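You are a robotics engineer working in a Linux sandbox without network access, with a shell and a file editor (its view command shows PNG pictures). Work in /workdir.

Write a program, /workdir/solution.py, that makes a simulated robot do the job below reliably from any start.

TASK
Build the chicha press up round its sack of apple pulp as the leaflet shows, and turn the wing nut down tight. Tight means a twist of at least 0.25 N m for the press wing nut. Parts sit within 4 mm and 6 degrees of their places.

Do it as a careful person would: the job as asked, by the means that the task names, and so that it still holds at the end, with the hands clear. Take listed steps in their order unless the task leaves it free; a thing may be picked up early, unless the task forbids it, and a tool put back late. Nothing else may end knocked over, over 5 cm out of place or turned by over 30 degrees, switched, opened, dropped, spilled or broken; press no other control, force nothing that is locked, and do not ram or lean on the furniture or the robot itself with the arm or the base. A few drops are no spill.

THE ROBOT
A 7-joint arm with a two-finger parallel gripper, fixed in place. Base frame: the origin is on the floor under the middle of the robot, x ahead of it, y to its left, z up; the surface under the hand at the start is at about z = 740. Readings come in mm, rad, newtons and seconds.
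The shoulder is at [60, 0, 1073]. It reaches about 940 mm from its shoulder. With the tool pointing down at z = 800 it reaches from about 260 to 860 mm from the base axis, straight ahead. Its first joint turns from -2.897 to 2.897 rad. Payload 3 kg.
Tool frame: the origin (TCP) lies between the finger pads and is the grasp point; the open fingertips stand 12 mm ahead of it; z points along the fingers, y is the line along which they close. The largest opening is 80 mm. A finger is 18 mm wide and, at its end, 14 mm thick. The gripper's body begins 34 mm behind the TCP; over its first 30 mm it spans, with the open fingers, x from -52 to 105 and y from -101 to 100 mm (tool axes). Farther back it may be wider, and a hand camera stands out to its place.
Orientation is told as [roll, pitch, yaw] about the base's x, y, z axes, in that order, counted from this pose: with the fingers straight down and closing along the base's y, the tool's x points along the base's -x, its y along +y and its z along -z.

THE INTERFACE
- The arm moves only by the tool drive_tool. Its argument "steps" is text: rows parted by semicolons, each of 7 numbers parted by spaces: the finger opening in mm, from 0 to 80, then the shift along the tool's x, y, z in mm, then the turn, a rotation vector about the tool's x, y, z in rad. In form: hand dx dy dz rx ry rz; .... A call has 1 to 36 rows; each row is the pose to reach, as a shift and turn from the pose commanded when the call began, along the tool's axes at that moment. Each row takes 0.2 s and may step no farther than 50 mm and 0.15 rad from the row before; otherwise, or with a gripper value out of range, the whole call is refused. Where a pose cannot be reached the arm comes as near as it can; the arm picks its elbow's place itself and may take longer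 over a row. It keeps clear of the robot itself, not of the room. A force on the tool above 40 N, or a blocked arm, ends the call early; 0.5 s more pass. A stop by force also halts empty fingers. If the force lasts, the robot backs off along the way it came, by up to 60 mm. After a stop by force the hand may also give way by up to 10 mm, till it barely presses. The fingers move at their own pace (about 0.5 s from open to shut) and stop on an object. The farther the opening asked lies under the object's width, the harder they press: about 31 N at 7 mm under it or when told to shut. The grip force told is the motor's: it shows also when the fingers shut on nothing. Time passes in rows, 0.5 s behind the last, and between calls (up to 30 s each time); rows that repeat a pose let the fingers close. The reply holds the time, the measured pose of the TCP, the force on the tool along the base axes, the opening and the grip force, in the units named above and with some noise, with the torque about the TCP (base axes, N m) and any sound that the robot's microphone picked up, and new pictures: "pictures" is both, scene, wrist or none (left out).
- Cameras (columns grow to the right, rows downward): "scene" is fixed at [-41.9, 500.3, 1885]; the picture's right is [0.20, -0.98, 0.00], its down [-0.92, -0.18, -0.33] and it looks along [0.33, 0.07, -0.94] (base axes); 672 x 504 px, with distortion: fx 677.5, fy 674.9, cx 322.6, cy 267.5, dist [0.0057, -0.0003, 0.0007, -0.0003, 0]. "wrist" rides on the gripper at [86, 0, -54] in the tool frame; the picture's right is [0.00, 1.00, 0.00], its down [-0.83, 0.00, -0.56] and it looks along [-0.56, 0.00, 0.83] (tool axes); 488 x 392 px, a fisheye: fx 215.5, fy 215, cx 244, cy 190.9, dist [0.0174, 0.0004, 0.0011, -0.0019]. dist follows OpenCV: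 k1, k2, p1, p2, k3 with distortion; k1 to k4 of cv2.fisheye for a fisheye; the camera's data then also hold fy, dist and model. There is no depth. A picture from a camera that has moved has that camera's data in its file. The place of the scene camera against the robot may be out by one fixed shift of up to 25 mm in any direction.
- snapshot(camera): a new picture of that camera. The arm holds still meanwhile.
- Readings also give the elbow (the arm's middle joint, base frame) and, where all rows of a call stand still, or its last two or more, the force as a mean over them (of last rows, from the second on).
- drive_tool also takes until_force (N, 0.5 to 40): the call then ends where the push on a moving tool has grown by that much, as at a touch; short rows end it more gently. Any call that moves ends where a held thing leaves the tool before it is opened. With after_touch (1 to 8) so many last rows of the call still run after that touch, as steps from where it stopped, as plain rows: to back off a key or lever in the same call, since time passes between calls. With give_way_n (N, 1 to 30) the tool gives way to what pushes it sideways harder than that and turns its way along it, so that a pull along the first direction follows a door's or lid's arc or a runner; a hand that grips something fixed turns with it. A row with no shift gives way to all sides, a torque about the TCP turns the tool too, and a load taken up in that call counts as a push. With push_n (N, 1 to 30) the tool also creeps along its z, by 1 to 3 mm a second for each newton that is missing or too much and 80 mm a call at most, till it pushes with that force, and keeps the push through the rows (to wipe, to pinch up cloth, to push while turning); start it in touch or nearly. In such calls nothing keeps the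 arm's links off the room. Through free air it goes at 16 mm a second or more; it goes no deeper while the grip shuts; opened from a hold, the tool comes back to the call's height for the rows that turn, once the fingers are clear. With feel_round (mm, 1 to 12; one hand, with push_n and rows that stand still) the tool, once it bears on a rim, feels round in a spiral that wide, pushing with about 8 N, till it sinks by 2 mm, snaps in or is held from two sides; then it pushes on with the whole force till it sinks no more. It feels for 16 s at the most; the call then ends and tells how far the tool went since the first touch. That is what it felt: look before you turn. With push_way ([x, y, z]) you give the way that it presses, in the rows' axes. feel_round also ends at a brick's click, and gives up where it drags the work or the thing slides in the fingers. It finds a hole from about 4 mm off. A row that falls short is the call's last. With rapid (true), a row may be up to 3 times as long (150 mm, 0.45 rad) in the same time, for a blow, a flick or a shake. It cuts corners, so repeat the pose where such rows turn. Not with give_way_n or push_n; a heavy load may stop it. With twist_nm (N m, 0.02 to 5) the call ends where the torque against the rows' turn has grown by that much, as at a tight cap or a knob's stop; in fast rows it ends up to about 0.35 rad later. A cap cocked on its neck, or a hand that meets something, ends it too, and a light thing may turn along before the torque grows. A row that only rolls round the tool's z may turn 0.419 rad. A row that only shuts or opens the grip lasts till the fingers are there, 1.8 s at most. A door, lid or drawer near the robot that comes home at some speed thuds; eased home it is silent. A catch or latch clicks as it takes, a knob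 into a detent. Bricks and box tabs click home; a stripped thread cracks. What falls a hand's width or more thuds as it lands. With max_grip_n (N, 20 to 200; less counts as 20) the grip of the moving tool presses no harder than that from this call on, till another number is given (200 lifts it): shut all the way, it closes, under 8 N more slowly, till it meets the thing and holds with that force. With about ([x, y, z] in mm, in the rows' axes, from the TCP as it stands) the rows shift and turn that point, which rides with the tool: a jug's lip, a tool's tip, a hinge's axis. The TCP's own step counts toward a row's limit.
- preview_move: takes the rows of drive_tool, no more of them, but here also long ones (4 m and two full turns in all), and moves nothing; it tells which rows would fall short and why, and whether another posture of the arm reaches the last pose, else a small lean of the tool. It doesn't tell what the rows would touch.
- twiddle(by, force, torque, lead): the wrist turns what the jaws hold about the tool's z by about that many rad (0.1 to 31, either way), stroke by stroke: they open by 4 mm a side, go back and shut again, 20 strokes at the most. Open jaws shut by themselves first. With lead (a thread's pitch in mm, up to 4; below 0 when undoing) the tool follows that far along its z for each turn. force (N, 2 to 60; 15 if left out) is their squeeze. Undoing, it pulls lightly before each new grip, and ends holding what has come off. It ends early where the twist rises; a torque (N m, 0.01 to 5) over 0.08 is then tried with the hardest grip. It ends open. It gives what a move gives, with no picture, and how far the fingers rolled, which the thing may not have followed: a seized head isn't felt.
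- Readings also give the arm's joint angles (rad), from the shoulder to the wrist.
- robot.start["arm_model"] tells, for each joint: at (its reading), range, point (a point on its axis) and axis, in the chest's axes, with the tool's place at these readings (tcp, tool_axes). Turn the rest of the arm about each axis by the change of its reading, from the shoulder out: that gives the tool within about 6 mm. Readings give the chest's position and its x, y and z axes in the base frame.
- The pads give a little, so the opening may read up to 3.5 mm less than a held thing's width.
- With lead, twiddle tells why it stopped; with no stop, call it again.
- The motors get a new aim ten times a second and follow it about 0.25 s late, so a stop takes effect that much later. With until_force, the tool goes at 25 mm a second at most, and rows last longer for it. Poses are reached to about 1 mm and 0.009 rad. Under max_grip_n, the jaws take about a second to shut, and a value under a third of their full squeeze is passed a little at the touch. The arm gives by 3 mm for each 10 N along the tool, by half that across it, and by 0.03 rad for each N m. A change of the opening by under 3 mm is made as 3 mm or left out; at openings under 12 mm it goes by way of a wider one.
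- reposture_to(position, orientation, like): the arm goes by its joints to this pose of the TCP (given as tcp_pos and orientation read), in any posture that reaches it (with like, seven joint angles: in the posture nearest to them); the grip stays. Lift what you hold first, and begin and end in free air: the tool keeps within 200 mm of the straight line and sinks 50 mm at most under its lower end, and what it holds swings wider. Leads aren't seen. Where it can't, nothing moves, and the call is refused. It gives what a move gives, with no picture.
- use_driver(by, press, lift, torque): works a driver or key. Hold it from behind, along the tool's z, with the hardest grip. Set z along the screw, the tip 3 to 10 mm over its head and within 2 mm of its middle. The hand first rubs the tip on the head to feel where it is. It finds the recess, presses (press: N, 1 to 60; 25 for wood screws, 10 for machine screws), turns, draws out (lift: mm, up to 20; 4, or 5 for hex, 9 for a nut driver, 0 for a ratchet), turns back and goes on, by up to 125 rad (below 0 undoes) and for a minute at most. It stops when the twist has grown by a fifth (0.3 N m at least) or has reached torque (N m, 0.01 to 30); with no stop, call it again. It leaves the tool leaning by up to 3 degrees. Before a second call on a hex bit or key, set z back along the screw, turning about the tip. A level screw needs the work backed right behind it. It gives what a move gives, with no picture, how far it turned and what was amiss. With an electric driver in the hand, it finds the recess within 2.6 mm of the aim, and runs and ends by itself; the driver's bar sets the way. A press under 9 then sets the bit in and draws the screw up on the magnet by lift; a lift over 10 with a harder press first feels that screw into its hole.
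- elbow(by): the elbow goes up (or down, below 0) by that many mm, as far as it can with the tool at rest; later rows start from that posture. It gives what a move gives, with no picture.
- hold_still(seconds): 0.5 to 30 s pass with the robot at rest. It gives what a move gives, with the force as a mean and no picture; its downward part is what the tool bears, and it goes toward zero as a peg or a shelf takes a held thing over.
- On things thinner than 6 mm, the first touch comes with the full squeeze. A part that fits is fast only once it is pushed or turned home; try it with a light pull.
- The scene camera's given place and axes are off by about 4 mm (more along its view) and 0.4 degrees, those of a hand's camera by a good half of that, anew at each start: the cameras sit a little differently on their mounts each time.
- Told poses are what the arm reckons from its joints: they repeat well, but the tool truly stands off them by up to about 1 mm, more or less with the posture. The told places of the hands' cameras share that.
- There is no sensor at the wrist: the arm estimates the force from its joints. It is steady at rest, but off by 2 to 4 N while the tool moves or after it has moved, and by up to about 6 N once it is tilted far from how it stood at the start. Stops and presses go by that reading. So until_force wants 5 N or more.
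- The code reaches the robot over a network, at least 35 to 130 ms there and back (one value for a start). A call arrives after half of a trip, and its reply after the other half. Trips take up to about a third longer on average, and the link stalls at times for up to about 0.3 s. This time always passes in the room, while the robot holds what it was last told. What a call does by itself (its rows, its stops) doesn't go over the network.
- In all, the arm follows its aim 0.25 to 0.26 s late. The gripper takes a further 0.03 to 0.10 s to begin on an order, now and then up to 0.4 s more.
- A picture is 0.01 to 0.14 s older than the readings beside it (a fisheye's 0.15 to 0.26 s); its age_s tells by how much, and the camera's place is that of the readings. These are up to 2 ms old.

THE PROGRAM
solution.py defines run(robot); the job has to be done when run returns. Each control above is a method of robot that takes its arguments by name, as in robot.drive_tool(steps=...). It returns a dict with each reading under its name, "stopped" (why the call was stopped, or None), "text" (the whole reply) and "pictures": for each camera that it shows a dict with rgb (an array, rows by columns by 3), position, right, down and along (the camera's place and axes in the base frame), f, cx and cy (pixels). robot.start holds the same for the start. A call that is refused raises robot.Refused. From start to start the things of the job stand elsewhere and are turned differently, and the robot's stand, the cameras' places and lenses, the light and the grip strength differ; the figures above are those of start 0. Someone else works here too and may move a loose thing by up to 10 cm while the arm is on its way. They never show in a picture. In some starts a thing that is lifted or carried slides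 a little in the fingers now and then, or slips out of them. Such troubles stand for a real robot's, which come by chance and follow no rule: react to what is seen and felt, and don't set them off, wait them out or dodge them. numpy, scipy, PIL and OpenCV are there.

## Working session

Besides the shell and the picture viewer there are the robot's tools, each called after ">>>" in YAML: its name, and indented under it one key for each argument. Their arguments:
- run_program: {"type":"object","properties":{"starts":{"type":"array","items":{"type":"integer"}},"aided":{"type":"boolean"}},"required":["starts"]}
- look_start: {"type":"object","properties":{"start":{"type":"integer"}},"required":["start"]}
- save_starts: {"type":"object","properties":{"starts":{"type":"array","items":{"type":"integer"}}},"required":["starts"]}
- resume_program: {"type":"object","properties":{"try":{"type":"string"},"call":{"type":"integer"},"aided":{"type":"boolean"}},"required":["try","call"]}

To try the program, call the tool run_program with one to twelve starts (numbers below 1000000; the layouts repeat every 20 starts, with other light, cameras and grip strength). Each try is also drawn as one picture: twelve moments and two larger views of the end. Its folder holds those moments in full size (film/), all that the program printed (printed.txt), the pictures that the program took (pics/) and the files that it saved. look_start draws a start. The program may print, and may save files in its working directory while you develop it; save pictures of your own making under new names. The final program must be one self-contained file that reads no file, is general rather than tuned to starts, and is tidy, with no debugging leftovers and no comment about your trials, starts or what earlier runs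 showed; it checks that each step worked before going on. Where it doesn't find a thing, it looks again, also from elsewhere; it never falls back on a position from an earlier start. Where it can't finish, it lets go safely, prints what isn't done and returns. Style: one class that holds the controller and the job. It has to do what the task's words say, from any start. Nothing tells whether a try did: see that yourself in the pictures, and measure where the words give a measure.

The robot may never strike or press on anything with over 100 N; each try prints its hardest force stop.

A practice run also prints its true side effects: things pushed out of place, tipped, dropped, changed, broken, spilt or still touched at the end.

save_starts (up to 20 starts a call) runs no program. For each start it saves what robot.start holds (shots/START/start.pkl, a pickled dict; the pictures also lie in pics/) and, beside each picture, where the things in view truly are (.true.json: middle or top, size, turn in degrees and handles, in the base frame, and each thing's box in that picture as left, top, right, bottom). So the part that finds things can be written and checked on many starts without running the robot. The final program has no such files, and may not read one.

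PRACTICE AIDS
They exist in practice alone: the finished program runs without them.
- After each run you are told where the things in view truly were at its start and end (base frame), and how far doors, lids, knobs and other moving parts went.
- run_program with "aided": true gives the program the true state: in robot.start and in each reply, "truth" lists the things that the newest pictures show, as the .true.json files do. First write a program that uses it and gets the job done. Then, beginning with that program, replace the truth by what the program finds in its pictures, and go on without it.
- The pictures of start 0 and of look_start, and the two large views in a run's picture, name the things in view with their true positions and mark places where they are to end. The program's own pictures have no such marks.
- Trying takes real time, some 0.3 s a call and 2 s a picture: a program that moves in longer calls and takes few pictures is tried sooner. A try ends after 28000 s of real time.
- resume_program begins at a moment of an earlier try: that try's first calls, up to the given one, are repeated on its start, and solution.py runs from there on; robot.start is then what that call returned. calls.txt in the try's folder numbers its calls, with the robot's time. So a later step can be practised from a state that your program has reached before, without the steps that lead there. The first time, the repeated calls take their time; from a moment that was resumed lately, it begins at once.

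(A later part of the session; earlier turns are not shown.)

```bash
cd /workdir && ls && cp -r src src_bak8 && wc -l src/*.py && cat src/00_head.py src/10_arm.py
```

```text
base.pkl
build.sh
cam.py
cases.py
col.py
dev_a.py
dev_b.py
dev_c.py
dev_d1.py
dev_drop.py
dev_h.py
dev_log.py
dev_nut.py
dev_survey.py
dev_truth.py
e1.py
e2.py
e3.py
e_tidy.py
ed.py
explib.py
fk.py
lg.sh
lint.py
log.txt
m1.py
m2.py
m3.py
meas.py
o1.txt
o2.txt
off.py
old_survey_solution.py
ortho.py
p1.py
p2.py
p3.py
pics
runs
shots
sol_off.py
solution.py
src
src_bak1
src_bak2
src_bak3
src_bak4
src_bak5
src_bak6
src_bak7
start0
t1.py
t10.py
t11.py
t12.py
t13.py
t14.py
t15.py
t16.py
t17.py
t18.py
t19.py
t2.py
t20.py
t21.py
t22.py
t23.py
t24.py
t25.py
t26.py
t27.py
t3.py
t30.py
t31.py
t32.py
t33.py
t34.py
t35.py
t36.py
t37.py
t38.py
t39.py
t4.py
t40.py
t41.py
t42.py
t43.py
t44.py
t45.py
t46.py
t47.py
t48.py
t49.py
t5.py
t50.py
t51.py
t52.py
t53.py
t54.py
t55.py
t56.py
t57.py
t58.py
t59.py
t6.py
t7.py
t8.py
t9.py
v
   344 src/00_head.py
   246 src/10_arm.py
   291 src/20_vision.py
   249 src/30_search.py
   280 src/40_plan.py
   148 src/45_survey.py
   483 src/50_job.py
  2041 total
"""Builds the chicha press: staves, hoop, half plates, blocks, washer and wing nut.

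Parts are found by fitting their shapes to the edges in the hand camera's pictures.
Every grasp and path is checked against those shapes before the arm takes it.
Units are mm, rad and N; a pose is a pair (rotation matrix, position).
"""
import contextlib
import dataclasses
import functools
import itertools
from types import SimpleNamespace as Record

import cv2
import numpy as np
from scipy.spatial import cKDTree
from scipy.spatial.transform import Rotation

X, Y, Z = np.eye(3)
DOWN = np.diag([-1.0, 1.0, -1.0])       # the tool's axes at orientation zero
TABLE = 740.0
TIP = 12.3                              # fingertips ahead of the TCP
SIGHT = np.array([-0.85, 0.0, 0.53])    # from the hand camera to the pads, in the tool's axes
UPPER_ARM, FOREARM, WRIST_OFFSET, HAND_LENGTH = 326.6, 392.8, 88.0, 207.0
UPPER_ARM_KINK, FOREARM_KINK = 0.255, 0.212
NEUTRAL, WOOD, BROWN, RED = range(4)    # colour classes

# The ends of the edges that the hand camera sees on a finger, in the tool's axes from the pad's face.
FINGER_EDGES = [((6.7, 9.5, 9.3), (6.8, 0, 9)), ((6.8, 10.1, 8.3), (7.4, 10, -4.8)), ((6, 9.1, -6.4), (-7, 8.2, -7.3)),
                ((-8, 6.9, -7.7), (-8.2, 0, -7.5)), ((7.2, 15, 7.9), (7.2, 15.2, -5)),
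                ((7.4, 16.3, -7), (8.6, 26.1, -23.4)), ((-8.4, 8, -9.3), (-9.9, 13.7, -18.1))]

# The press, from the table up; its x axis points along the spout.
POCKET_RADIUS, POCKET_FLOOR, POCKET_MOUTH = 63.5, 50.0, 71.0
SACK_TOP, SPINDLE_TOP = 126.0, 230.0
STAVE_LENGTH = 115.0
HOOP_SEAT, NOTCH_FLOOR, WASHER_TOP, THREAD_START = 149.0, 149.0, 206.0, 219.5
TWIST = 0.8                             # N m on the nut: what is asked, and a margin for the reading's error

STOCK = dict(leaflet=1, rack=2, stave=10, block=2, plate=2, nut=1, hoop=1, washer=1)
PLAY = dict(hoop=2.8, plate=1.5, block=1.5)     # by this factor a part may be farther off sideways till it is centred
FAR = 5000
LOOKOUT = 310.0                         # a height above the table that clears all things
WORK_AREA = (250, 600)                  # how far the table reaches in front of the press, and beside it
AWKWARD = 14                            # the cost from which a part is better set down and taken anew
# How far a pose may be off: shifts along x, y, z, then turns about them.
FLAT = np.array([10, 10, 0, 0, 0, 0.2])
FREE = np.array([4, 4, 4, 0.08, 0.08, 0.08])
MOUNT = np.array([2, 2, 4, 0.004, 0.004, 0.004])
IN_HAND = np.array([1.5, 0.3, 1.5, 0.02, 0.04, 0.02])


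class Trouble(Exception):
    """A step did not go as it should."""


class Failure(Exception):
    """The job can't be finished."""


@dataclasses.dataclass(eq=False)
class Place:
    """Somewhere to put a part."""
    kind: str
    poses: list                         # any of these will do
    way: list                           # the way in, as (offset outward, rise)
    leeway: float                       # the height from which the part finds its seat alone
    outward: tuple = (1.0, 0.0, 0.0)
    drops: tuple = (0,)                 # heights at which the fingers may let go
    spreads: tuple = (5,)               # how far they may open there
    limit: float = AWKWARD              # the highest cost of a plan that leads here
    tilted: bool = False
    tries: int = 0


def turn(vector):
    return Rotation.from_rotvec(vector).as_matrix()


def turn_vector(matrix):
    return Rotation.from_matrix(matrix).as_rotvec()


def unit(v):
    return v / (np.linalg.norm(v, axis=-1, keepdims=True) + 1e-9)


def heading(v):
    return np.arctan2(v[1], v[0])


def wrap(angle, low=-np.pi):
    return (angle - low) % (2 * np.pi) + low


def compose(a, b):
    return a[0] @ b[0], a[0] @ b[1] + a[1]


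def inverse(a):
    return a[0].T, -a[0].T @ a[1]


def shifted(pose, by):
    return pose[0], pose[1] + by


def angle_between(axes, other):
    return np.linalg.norm(turn_vector(axes @ other.T))


def solve(rows, offsets, weights, reach, prior, moved):
    """The step that best meets weighted equations, outliers aside, and draws back what has been moved before."""
    step = np.zeros(len(prior))
    for _ in range(4):
        weighted = rows.T * (weights / (1 + ((offsets - rows @ step) * 3 / reach) ** 2))
        step = np.linalg.solve(weighted @ rows + np.diag(prior), weighted @ offsets - prior * moved)
    return step


def camera_pose(picture):
    left, _, right = np.linalg.svd(np.array([picture['right'], picture['down'], picture['along']], float).T)
    return left @ right, np.array(picture['position'], float)


def solid(low, high, radius=np.inf, bore=0.0, axes=np.eye(3), at=(0, 0, 0)):
    """A box, cut down to a cylinder or tube about its own z axis where radii are given."""
    return Record(low=np.array(low, float), high=np.array(high, float), radius=radius, bore=bore,
                  axes=axes, at=np.array(at, float))


def tube(radius, bottom, top, bore=0.0, **placing):
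    return solid((-radius - 1, -radius - 1, bottom), (radius + 1, radius + 1, top), radius, bore, **placing)


def gap_to(s, points):
    """Distance of points from a solid, negative inside it."""
    p = (points - s.at) @ s.axes
    d = np.maximum(s.low - p, p - s.high)
    if np.isfinite(s.radius):
        r = np.hypot(p[..., 0], p[..., 1])
        ring = np.maximum(r - s.radius, s.bore - r if s.bore else -np.inf)
        d = np.stack([np.maximum(ring, d[..., :2].max(-1)), d[..., 2]], -1)
    return np.linalg.norm(np.maximum(d, 0), axis=-1) + np.minimum(d.max(-1), 0)


def ray_to(s, origin, rays):
    """How far rays go till they meet a solid; infinite where they miss it."""
    o, d = (origin - s.at) @ s.axes, rays @ s.axes + 1e-9
    a, b = (s.low - o) / d, (s.high - o) / d
    enter, leave = np.minimum(a, b).max(-1), np.maximum(a, b).min(-1)
    if np.isfinite(s.radius):
        flat = (d[..., :2] ** 2).sum(-1)
        nearest = -(d[..., :2] @ o[:2]) / flat
        miss = o[:2] @ o[:2] - nearest ** 2 * flat
        half = np.sqrt(np.maximum(s.radius ** 2 - miss, 0) / flat)
        enter, leave = np.maximum(enter, nearest - half), np.minimum(leave, nearest + half)
        half = np.sqrt(np.maximum(s.bore ** 2 - miss, 0) / flat)
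        enter = np.where(abs(enter - nearest) < half, nearest + half, enter)
    return np.where((enter < leave) & (enter > 0), enter, np.inf)


def between(a, b, step):
    """The middles of equal pieces of a line, each about a step long."""
    a, b = np.asarray(a, float), np.asarray(b, float)
    n = max(1, int(round(np.linalg.norm(b - a) / step)))
    return a + np.multiply.outer((np.arange(n) + 0.5) / n, b - a)


def line(a, b, face, other, step, smooth=0.0):
    """Edge samples, each as point, tangent, the normals of both faces, and a flag for rounds."""
    tangent = unit(np.subtract(b, a, dtype=float))
    return [np.r_[p, tangent, face, other, smooth] for p in between(a, b, step)]


def turned_rows(rows, axes):
    """Samples whose leading columns are vectors, with those vectors turned."""
    width = rows.shape[1] // 3 * 3
    return np.hstack([(rows[:, :width].reshape(-1, 3) @ axes.T).reshape(-1, width), rows[:, width:]])


def outline(s, step):
    """Edge samples and surface samples (point, normal) of one solid, in its part's frame."""
    edges, skin, ends = [], [], ((s.low, -1), (s.high, 1))
    for i, j, k in ((0, 1, 2), (1, 2, 0), (2, 0, 1)):
        u, v, w = np.eye(3)[[i, j, k]]
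        for (first, a), (second, b) in itertools.product(ends, ends):
            corner = first[j] * v + second[k] * w
            edges += line(corner + s.low[i] * u, corner + s.high[i] * u, a * v, b * w, step)
        for (end, a), p, q in itertools.product(ends, between(s.low[j] * v, s.high[j] * v, 7),
                                                between(s.low[k] * w, s.high[k] * w, 7)):
            skin.append(np.r_[end[i] * u + p + q, a * u])
    for radius, side in ((s.radius, 1), (s.bore, -1)):
        if not 0 < radius < np.inf:
            continue
        count = max(12, int(2 * np.pi * radius / step))
        left, right = turn(np.pi / count * Z), turn(-np.pi / count * Z)
        for out in turn(np.outer(np.arange(count) * 2 * np.pi / count, Z)) @ X:
            for end, a in ends:
                edges.append(np.r_[radius * out + end[2] * Z, np.cross(Z, out), side * out, a * Z, 0])
            foot, top = radius * out + s.low[2] * Z, radius * out + s.high[2] * Z
            skin += [np.r_[p, side * out] for p in between(foot, top, 7)]
            if side > 0 and s.high[2] - s.low[2] > radius:
                edges += line(foot, top, left @ out, right @ out, step, 1.0)
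    edges, skin = turned_rows(np.array(edges), s.axes), turned_rows(np.array(skin), s.axes)
    edges[:, :3] += s.at
    skin[:, :3] += s.at
    return edges[abs(gap_to(s, edges[:, :3])) < 0.05], skin[abs(gap_to(s, skin[:, :3])) < 0.05]


def shape(solids, colour, step, period=np.pi, rests=(np.eye(3),), lines=(), unseen=(), mirror=None):
    """A kind of thing: its solids, its visible edges and surface, and the ways it lies on a table.

    Turned over about the height of its mirror, a thing looks much the same.
    """
    def outside(points):
        return np.min([gap_to(s, points) for s in solids], 0) > 0.1
    edges, skin = (np.vstack(rows) for rows in zip(*(outline(s, step) for s in solids)))
    points, first, second = edges[:, :3], edges[:, 6:9], edges[:, 9:12]
    edges = edges[outside(points + 0.5 * first - 0.2 * second) & outside(points + 0.5 * second - 0.2 * first)
                  | (edges[:, 12] > 0) & outside(points + 0.3 * (first + second))]
    skin = skin[outside(skin[:, :3] + 0.5 * skin[:, 3:])]
    cloud = np.vstack([edges[edges[:, 12] == 0, :3], skin[:, :3]] + [outline(s, 8)[1][:, :3] for s in unseen])
    edges = np.vstack([edges, *lines])
    shuffle = np.random.default_rng(0).permutation
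    extent = np.ptp(cloud, axis=0)
    return Record(solids=list(solids), bulk=[*solids, *unseen], edges=shuffle(edges), skin=shuffle(skin), cloud=cloud,
                  middle=cloud.min(0) + extent / 2, span=extent.max() / 2, long_axis=extent.argmax(), mirror=mirror,
                  colour=colour, period=period or 1e-3, rests=rests, size=np.linalg.norm(cloud, axis=1).max())


def press_shape():
    rim = POCKET_MOUTH
    pocket = (line((76.4, -22, rim), (76.4, 22, rim), X, Z, 9) + line((71.2, -16, rim), (71.2, 16, rim), -X, Z, 8)
              + line((76.4, -22, POCKET_FLOOR), (76.4, 22, POCKET_FLOOR), X, X, 11)
              + line((60, 17.8, rim), (70, 17.8, rim), -Y, Z, 5) + line((60, -17.8, rim), (70, -17.8, rim), Y, Z, 5))
    lines = [turned_rows(np.array(pocket), turn(k * np.pi / 5 * Z)) for k in range(10)]
    feet = [solid((90, -15, 0), (124, 15, 6), axes=turn(a * Z)) for a in np.radians([60, 180, 300])]
    solids = [tube(105.5, 44.5, 66, bore=101.4), tube(101.5, 44.5, POCKET_FLOOR), tube(51.2, 70, SACK_TOP + 0.7),
              tube(7.6, SACK_TOP, SPINDLE_TOP), solid((104, -12, 44), (135, 12, 52)), *feet]
    unseen = [tube(54.5, 70, SACK_TOP - 6), tube(78, POCKET_FLOOR, rim - 1, bore=73), tube(98, 0, 44)]
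    return shape(solids, RED, 9, 2 * np.pi, lines=lines, unseen=unseen)


def shapes():
    """All kinds of things. An origin lies in the part's foot, or in its middle where it has no top side."""
    on_x, on_y = turn(np.pi / 2 * X), turn(np.pi / 2 * Y)
    wings = dict(axes=on_y, at=(0, 0, 17))
    sheet = solid((-1, -210, 0), (0, 210, 297), axes=turn(-np.pi / 6 * Y), at=(0, 0, 6))
    plate = [solid((-56, 0.5, 0), (-8.8, 56, 12), 55.5), solid((8.8, 0.5, 0), (56, 56, 12), 55.5),
             solid((-8.8, 9, 0), (8.8, 56, 12), 55.5), solid((-40, 22, 12), (40, 36.4, 23)),
             *(solid((low, 22, 23), (high, 36.4, 31)) for low, high in ((-9, 9), (-40, -33), (33, 40)))]
    rack = [solid((-130, -29, 0), (130, 29, 8))] + [
        solid((max(x - 20.5, -130), -29, 8), (min(x + 20.5, 130), 29, 24)) for x in range(-135, 136, 54)]
    return dict(
        press=press_shape(),
        leaflet=shape([sheet], None, 14, 2 * np.pi, unseen=[solid((-150, -210, 0), (-5, 210, 4))]),
        rack=shape(rack, WOOD, 14),
        stave=shape([solid((-16, -5.5, -57.5), (16, 5.5, 57.5))], WOOD, 6, rests=(np.eye(3), on_x, on_y)),
        block=shape([solid((-11, -42, -22.5), (11, 42, 22.5))], BROWN, 6, rests=(np.eye(3), on_y, on_x)),
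        plate=shape(plate, WOOD, 5, 2 * np.pi, mirror=6),
        hoop=shape([tube(77.5, 16, 19, bore=59.5), tube(77.5, 0, 16, bore=73)], NEUTRAL, 7, None, mirror=9.5),
        washer=shape([tube(28, -6, 6, bore=9.5)], NEUTRAL, 4, None),
        nut=shape([tube(18, 0, 28, bore=8.3), tube(6.5, -48, -17, **wings), tube(6.5, 17, 48, **wings),
                   tube(8.5, -61, -48, **wings), tube(8.5, 48, 61, **wings)], RED, 4, mirror=15))


def pinches(centre, closing, up, width, half, leans, anchors, backs, flips=(1,), cost=0.0):
    """Grasps across two parallel faces, as tool poses in the part's frame, with the cost of a small hold."""
    across, found = np.cross(closing, up), []
    pad = np.array(list(itertools.product(np.linspace(-8, 8, 17), (0,), np.linspace(-5, 11, 17))))
    for lean, (sideways, high), back, flip in itertools.product(np.radians(leans), anchors, backs, flips):
        along = -np.cos(lean) * up - np.sin(lean) * across
        axes = np.array([np.cross(flip * closing, along), flip * closing, along]).T
        point = sideways * across + high * up - back * along
        touched = pad @ axes.T + point
        area = ((abs(touched @ across) <= half[0]) & (abs(touched @ up) <= half[1])).sum()
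        if area >= 48:
            found.append(Record(pose=(axes, point + centre), width=width, cost=cost + max(0, (150 - area) / 45) ** 2))
    return found


def both_ways(*degrees):
    return (0, *degrees, *(-d for d in degrees))


def grasps():
    """For each kind of part, its grasps and the turns that leave it looking the same.

    Awkward grasps serve only to free a part or to turn it over. A stave should not be held end on to the camera.
< truncated lines 409-453 >
...18, -4, 10, 21), (-34, -18, 10.5, 27)):
        solids += [solid((-width, opening / 2, top), (width, opening / 2 + thickness, end)),
                   solid((-width, -opening / 2 - thickness, top), (width, -opening / 2, end))]
    return solids + [solid((-18, -101, -72), (18, 101, -34)), solid((-24, -104, -105), (24, 104, -72)),
                     solid((-52, -16, -100), (-18, 16, -45)), solid((18, -5, -125), (45, 5, -85)),
                     solid((45, -5, -110), (70, 5, -72)), solid((68, -12, -92), (112, 12, -49)),
                     tube(47, -265, -100), solid((0, -90, -160), (60, 0, -103))]


class PressBuilder:
    """The arm's controller, its eyes, and the job."""

    def __init__(self, robot):
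        self.robot = robot
        self.shapes, self.grasps = shapes(), grasps()
        self.things, self.seen_on_table, self.places = [], [], []
        self.mishaps = []               # tool poses at which something went wrong
        self.nooks = []                 # spots from which a part had to be pushed
        self.held = self.press = None
        self.mount, self.white = np.zeros(6), np.zeros(2)
        self.random = np.random.default_rng(0)
        self.note(robot.start)
        self.asked = min(self.opening, 80.0)
        self.lens = compose(inverse(self.tool), camera_pose(robot.start['pictures']['wrist']))
        self.shoulder = np.add(robot.start['chest position'], robot.start['arm_model']['point'][0])
        self.roll_range = robot.start['arm_model']['range'][6]

    # ------------------------------------------------------------------ moving

    def note(self, reply):
        """Takes in a reply's readings and tells whether the call was stopped."""
        axes = Rotation.from_euler('xyz', reply['orientation']).as_matrix() @ DOWN
        self.set_tool((axes, np.array(reply['tcp_pos'], float)))
        self.opening, self.joints, self.reply = reply['grip_width'], np.array(reply['joint angles']), reply
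        return bool(reply['stopped'])

    def set_tool(self, pose):
        self.tool = pose
        if self.held:
            self.held.part.pose = compose(pose, self.held.pose)

    def send(self, rows, **limits):
        steps = ';'.join(' '.join(f'{v:.4f}' for v in (self.asked, *row)) for row in rows)
        return self.note(self.robot.drive_tool(steps=steps, **limits))

    def drive(self, poses, pace=45.0, **limits):
        """Takes the tool through poses at a pace in mm per row; tells whether it was stopped."""
        path, last = [], self.tool
        for pose in poses:
            shift, spin = pose[1] - last[1], turn_vector(pose[0] @ last[0].T)
            count = max(1, int(np.ceil(max(np.linalg.norm(shift) / pace, np.linalg.norm(spin) / 0.125))))
            path += [(turn(spin * k / count) @ last[0], last[1] + shift * k / count) for k in range(1, count + 1)]
            last = pose
        while path:
            local = [compose(inverse(self.tool), pose) for pose in path[:36]]
            rows = list(itertools.takewhile(lambda row: np.linalg.norm(row[3:]) < 1.8,
                                            (np.r_[shift, turn_vector(axes)] for axes, shift in local)))
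            if np.linalg.norm(rows[0][:3]) > 50 or np.linalg.norm(rows[0][3:]) > 0.15:
                raise Trouble('the arm does not follow its path')
            if self.send(rows, **limits):
                return True
            path = path[len(rows):]
        return False

    def settle(self, pose, tolerance=0.6):
        """Corrects the tool's pose till the foot of the held part, or the TCP, is where it should be."""
        point = np.zeros(3)
        if self.held:
            cloud = self.held.part.shape.cloud @ self.held.pose[0].T + self.held.pose[1]
            heights = cloud @ pose[0][2]
            point = cloud[heights < heights.min() + 3].mean(0)
        for _ in range(2):
            error = (self.tool[0] - pose[0]) @ point + self.tool[1] - pose[1]
            if np.linalg.norm(error * (1, 1, 0.5)) < tolerance:
                break
            self.drive([pose, pose], 10)

    def set_opening(self, width):
        self.asked = float(np.clip(width, 0, 80))
        self.send([np.zeros(6)] * 2)

    def look(self):
        """A new view from the hand camera."""
        picture = self.robot.snapshot(camera='wrist')['pictures']['wrist']
        self.set_tool(compose(camera_pose(picture), inverse(self.lens)))
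        return self.make_view(picture, self.tool)

    def posture(self, axes, points):
        """How the arm stands, with its elbow well up, for one tool pose or many, and how much that strains it."""
        def dot(a, b):
            return (a * b).sum(-1)

        def mix(a, b, angle):
            return np.cos(angle)[..., None] * a + np.sin(angle)[..., None] * b

        along = axes[..., None, :, 2]
        foot = points[..., None, :] - HAND_LENGTH * along - self.shoulder
        level = unit(np.cross(Z, foot))
        ahead = unit(np.cross(along, level))
        link = mix(ahead, np.cross(along, ahead), np.linspace(-1.5, 1.5, 21))
        side, wrist = np.cross(link, along), foot - WRIST_OFFSET * link
        reach, straight, level = np.linalg.norm(wrist, axis=-1), unit(wrist), unit(np.cross(Z, wrist))
        up = np.cross(straight, level)
        dip = np.arccos(np.clip((reach ** 2 + FOREARM ** 2 - UPPER_ARM ** 2) / (2 * reach * FOREARM), -1, 1))
        sine = dot(straight, side) / np.tan(dip + FOREARM_KINK) / np.hypot(dot(up, side), dot(level, side))
        swivel = np.arcsin(np.clip(sine, -1, 1)) - np.arctan2(dot(up, side), dot(level, side))
        up = mix(up, level, swivel)
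        fore, hinge = mix(straight, -up, dip + FOREARM_KINK), np.cross(up, straight)
        bend = np.arctan2(dot(fore, link), dot(fore, along))
        twist = np.arctan2(dot(np.cross(hinge, side), fore), dot(hinge, side))
        middle = np.mean(self.roll_range)
        roll = wrap(np.arctan2(dot(axes[..., None, :, 0], side), -dot(axes[..., None, :, 0], link)), middle - np.pi)
        excess = np.maximum([(reach - 685) / 10, (240 - reach) / 10, (-0.3 - bend) / 0.1, (abs(twist) - 1.0) / 0.3,
                             (abs(swivel) - 0.15) / 0.3, (abs(sine) > 1) * 9.0], 0)
        strain = np.where(excess.max(0) > 2.2, np.inf, (excess ** 2).sum(0))
        elbow = wrist - FOREARM * mix(straight, -up, dip)
        lift = np.arctan2(dot(elbow, np.cross(level, Z)), elbow[..., 2]) - UPPER_ARM_KINK
        swing, fold = np.arctan2(wrist[..., 1], wrist[..., 0]), np.arccos(fore[..., 2]) - lift
        strain += np.maximum((abs(roll - middle) - np.ptp(self.roll_range) / 2 + 0.3) / 0.25, 0) ** 2
        table = np.stack([strain, reach, swing, lift, 0 * lift, fold, twist, bend, roll], -1)
        table = np.concatenate([table, wrist + self.shoulder, side, fore], -1)
        best = ((excess[2:] ** 2).sum(0) + swivel ** 2 + 0.05 * twist ** 2).argmin(-1)
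        table = np.take_along_axis(table, best[..., None, None], -2)[..., 0, :]
        wrist, side, fore = np.split(table[..., 9:], 3, -1)
        offsets = (0, 0), (75, 0), (65, 90), (0, 130), (0, 230)
        balls = np.stack([wrist + aside * side - back * fore for aside, back in offsets], -2)
        return Record(strain=table[..., 0], reach=table[..., 1], joints=table[..., 2:9], balls=balls)

    def to_polar(self, pose, roll=None):
        """A tool pose as azimuth, radius and height round the shoulder, lean (two numbers) and spin."""
        offset = pose[1] - self.shoulder
        axes = turn(-heading(offset) * Z) @ pose[0]
        lean = unit(np.cross(-Z, axes[:, 2])) * np.arccos(np.clip(-axes[2, 2], -1, 1))
        roll = self.posture(*pose).joints[6] if roll is None else roll
        spin = wrap(heading(-turn(-lean) @ axes[:, 0]), -roll - np.pi)
        return np.array([heading(offset), np.hypot(*offset[:2]), pose[1][2], lean[0], lean[1], spin])

    def from_polar(self, polar):
        azimuth, radius, height, forward, sideways, spin = polar
        facing = turn(azimuth * Z)
        return (facing @ turn([forward, sideways, 0]) @ turn(spin * Z) @ DOWN,
                self.shoulder * [1, 1, 0] + facing @ (radius, 0, height))

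    def cloud(self, without=()):
        """Points on all the things that stand about."""
        skipped = [*without, self.held and self.held.part]
        return np.vstack([np.full((1, 3), 1e4)] + [t.shape.cloud @ t.pose[0].T + t.pose[1] for t in self.things
                                                   if not any(t is other for other in skipped)])

    @staticmethod
    def arm_gap(balls, cloud, radius=68):
        """The gap that wrist and forearm, taken as balls, keep from a cloud and from the table."""
        tall = cloud[cloud[:, 2] > balls[:, 2].min() - radius - 22]
        return np.linalg.norm(tall[:, None] - balls, axis=2).min(initial=balls[:, 2].min() - TABLE) - radius

    def sway_gap(self, pose, cloud):
        """The gap that wrist and forearm keep even where the arm has swung its elbow aside."""
        ring = turn(np.outer(np.arange(12) * np.pi / 6, Z)) @ (115, 0, -HAND_LENGTH) @ pose[0].T + pose[1]
        return min(self.arm_gap(ring, cloud), self.arm_gap(self.posture(*pose).balls, cloud, 110))

    def room(self, pose, opening, cloud):
        """The gaps that the fingers, and the rest of the hand and arm, keep from a cloud and from the table."""
        local, arm = (cloud - pose[1]) @ pose[0], self.arm_gap(self.posture(*pose).balls, cloud)
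        solids, gaps = hand_solids(round(opening)), []
        for group in (solids[:6], solids[6:]):
            low, high = np.min([s.low for s in group], 0), np.max([s.high for s in group], 0)
            near = local[((local > low - 25) & (local < high + 25)).all(1)]
            lowest = min(np.minimum(pose[0][2] * s.low, pose[0][2] * s.high).sum() for s in group)
            gaps.append(min([gap_to(s, near).min(initial=25) for s in group] + [pose[1][2] + lowest - TABLE + 2.5]))
        return gaps[0], min(gaps[1], arm)

    def free_gap(self, pose, cloud):
        """The gap that the hand and what it holds keep from everything else."""
        gap = min(self.room(pose, self.opening, cloud))
        if self.held:
            form, (axes, origin) = self.held.part.shape, compose(pose, self.held.pose)
            height = (form.cloud @ axes[2]).min() + origin[2] - TABLE
            gap = min(gap, height, self.clearance(form, (axes, origin), cloud))
        return gap

    @staticmethod
    def clearance(form, pose, cloud):
        """The gap between a cloud and a shape in some pose, negative where they overlap."""
        near = (cloud[np.linalg.norm(cloud - pose[1], axis=1) < form.size + 25] - pose[1]) @ pose[0]
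        return min(gap_to(s, near).min(initial=25) for s in form.bulk)

    def within_reach(self, polar, least=222, most=708):
        """A polar pose as a plain one, moved in or out till the wrist is so far from the shoulder."""
        for _ in range(3):
            reach = self.posture(*self.from_polar(polar)).reach
            if least <= reach <= most:
                break
            polar = polar + np.eye(6)[1] * (np.clip(reach, least, most) - reach)
        return self.from_polar(polar)

    @staticmethod
    def sweep(first, last):
        """Polar poses in even steps from one to another."""
        change = last - first
        length = np.linalg.norm(change[:3] * [max(first[1], last[1]), 1, 1])
        count = np.ceil(max(length / 40, (abs(change[0] + change[5]) + np.linalg.norm(change[3:5])) / 0.115, 1))
        return np.linspace(first, last, int(count) + 1)

    def skirt(self, path):
        """Bends a polar path round the press, as far as its ends keep off it."""
        centre = self.to_polar(self.press.pose, 0)[:2]
        scale = np.array([centre[1], 1])
        for _ in range(4):
            offsets = (path[:, :2] - centre) * scale
            distances = np.linalg.norm(offsets, axis=1, keepdims=True)
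            path[:, :2] = centre + unit(offsets) * np.maximum(distances, min(125, distances[[0, -1]].min())) / scale
            path = np.vstack([self.sweep(a, b)[:-1] for a, b in zip(path, path[1:])] + [path[-1]])
        return path

    def route(self, goal):
        """Paths up and across, then down to a pose, with room to spare. A held part is turned first and kept low."""
        def gap(pose):
            return min(self.free_gap(pose, cloud), self.sway_gap(pose, cloud))
        first, last = self.to_polar(self.tool, self.joints[6]), self.to_polar(goal)
        cloud, ends = self.cloud(), np.array([first, last])
        ends[:, 2] = ends[:, 2].min() if self.held else ends[:, 2].max()
        across = self.sweep(*ends)
        if self.held:
            early = 1 - len(self.sweep(*(ends * [1, 1, 1, 1, 1, 0]))) / len(across)
            turned = np.r_[ends[0, :5], ends[0, 5] + max(early, 0) * (ends[1, 5] - ends[0, 5])]
            across = np.vstack([self.sweep(ends[0], turned)[:-1], self.skirt(self.sweep(turned, ends[1]))])
        spare = 20 if len(across) > 3 else min(20, gap(self.tool) - 1, gap(goal) - 1)
        for polar in across[1:-1]:
            while polar[2] < TABLE + 450 and gap(self.within_reach(polar)) <= spare:
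                polar[2] += 25
        across[[0, -1], 2] = first[2], last[2]
        steps = np.arange(len(across))
        slope = 45 * bool(self.held) * np.maximum(abs(steps - steps[:, None]) - 1, 0)
        across[:, 2] = (across[:, 2] - slope).max(1)
        over, down = [*self.sweep(first, across[0])[1:], *across[1:]], self.sweep(across[-1], last)[1:-1]
        return [self.within_reach(polar) for polar in over], [self.within_reach(polar) for polar in down] + [goal, goal]

    def straighten(self):
        """Brings the elbow back up where it has drifted aside, in steps so small that the tool stays where it is."""
        joints = self.posture(*self.tool).joints
        pose = dict(position=self.reply['tcp_pos'], orientation=self.reply['orientation'])
        if abs(joints[6] - self.joints[6]) > 0.12:
            with contextlib.suppress(self.robot.Refused):
                for like in np.linspace(self.joints, joints, 2 + int(abs(joints - self.joints).max() / 0.45))[1:]:
                    self.note(self.robot.reposture_to(like=like.tolist(), **pose))

    def travel(self, goal, opening=None):
        """Goes through free air to a pose. Where the forearm will come near something, the elbow is put right first."""
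        self.asked = self.asked if opening is None else opening
        over, down = self.route(goal)
        if self.sway_gap(shifted(goal, -80 * Z), self.cloud()) > 20:
            stopped = self.drive(over + down)
        elif not (stopped := self.drive(over)):
            self.straighten()
            stopped = self.drive(down)
        if stopped or np.linalg.norm(self.tool[1] - goal[1]) > 8 or angle_between(self.tool[0], goal[0]) > 0.08:
            raise Trouble(f'the arm did not get to its goal ({self.reply["stopped"]})')
```

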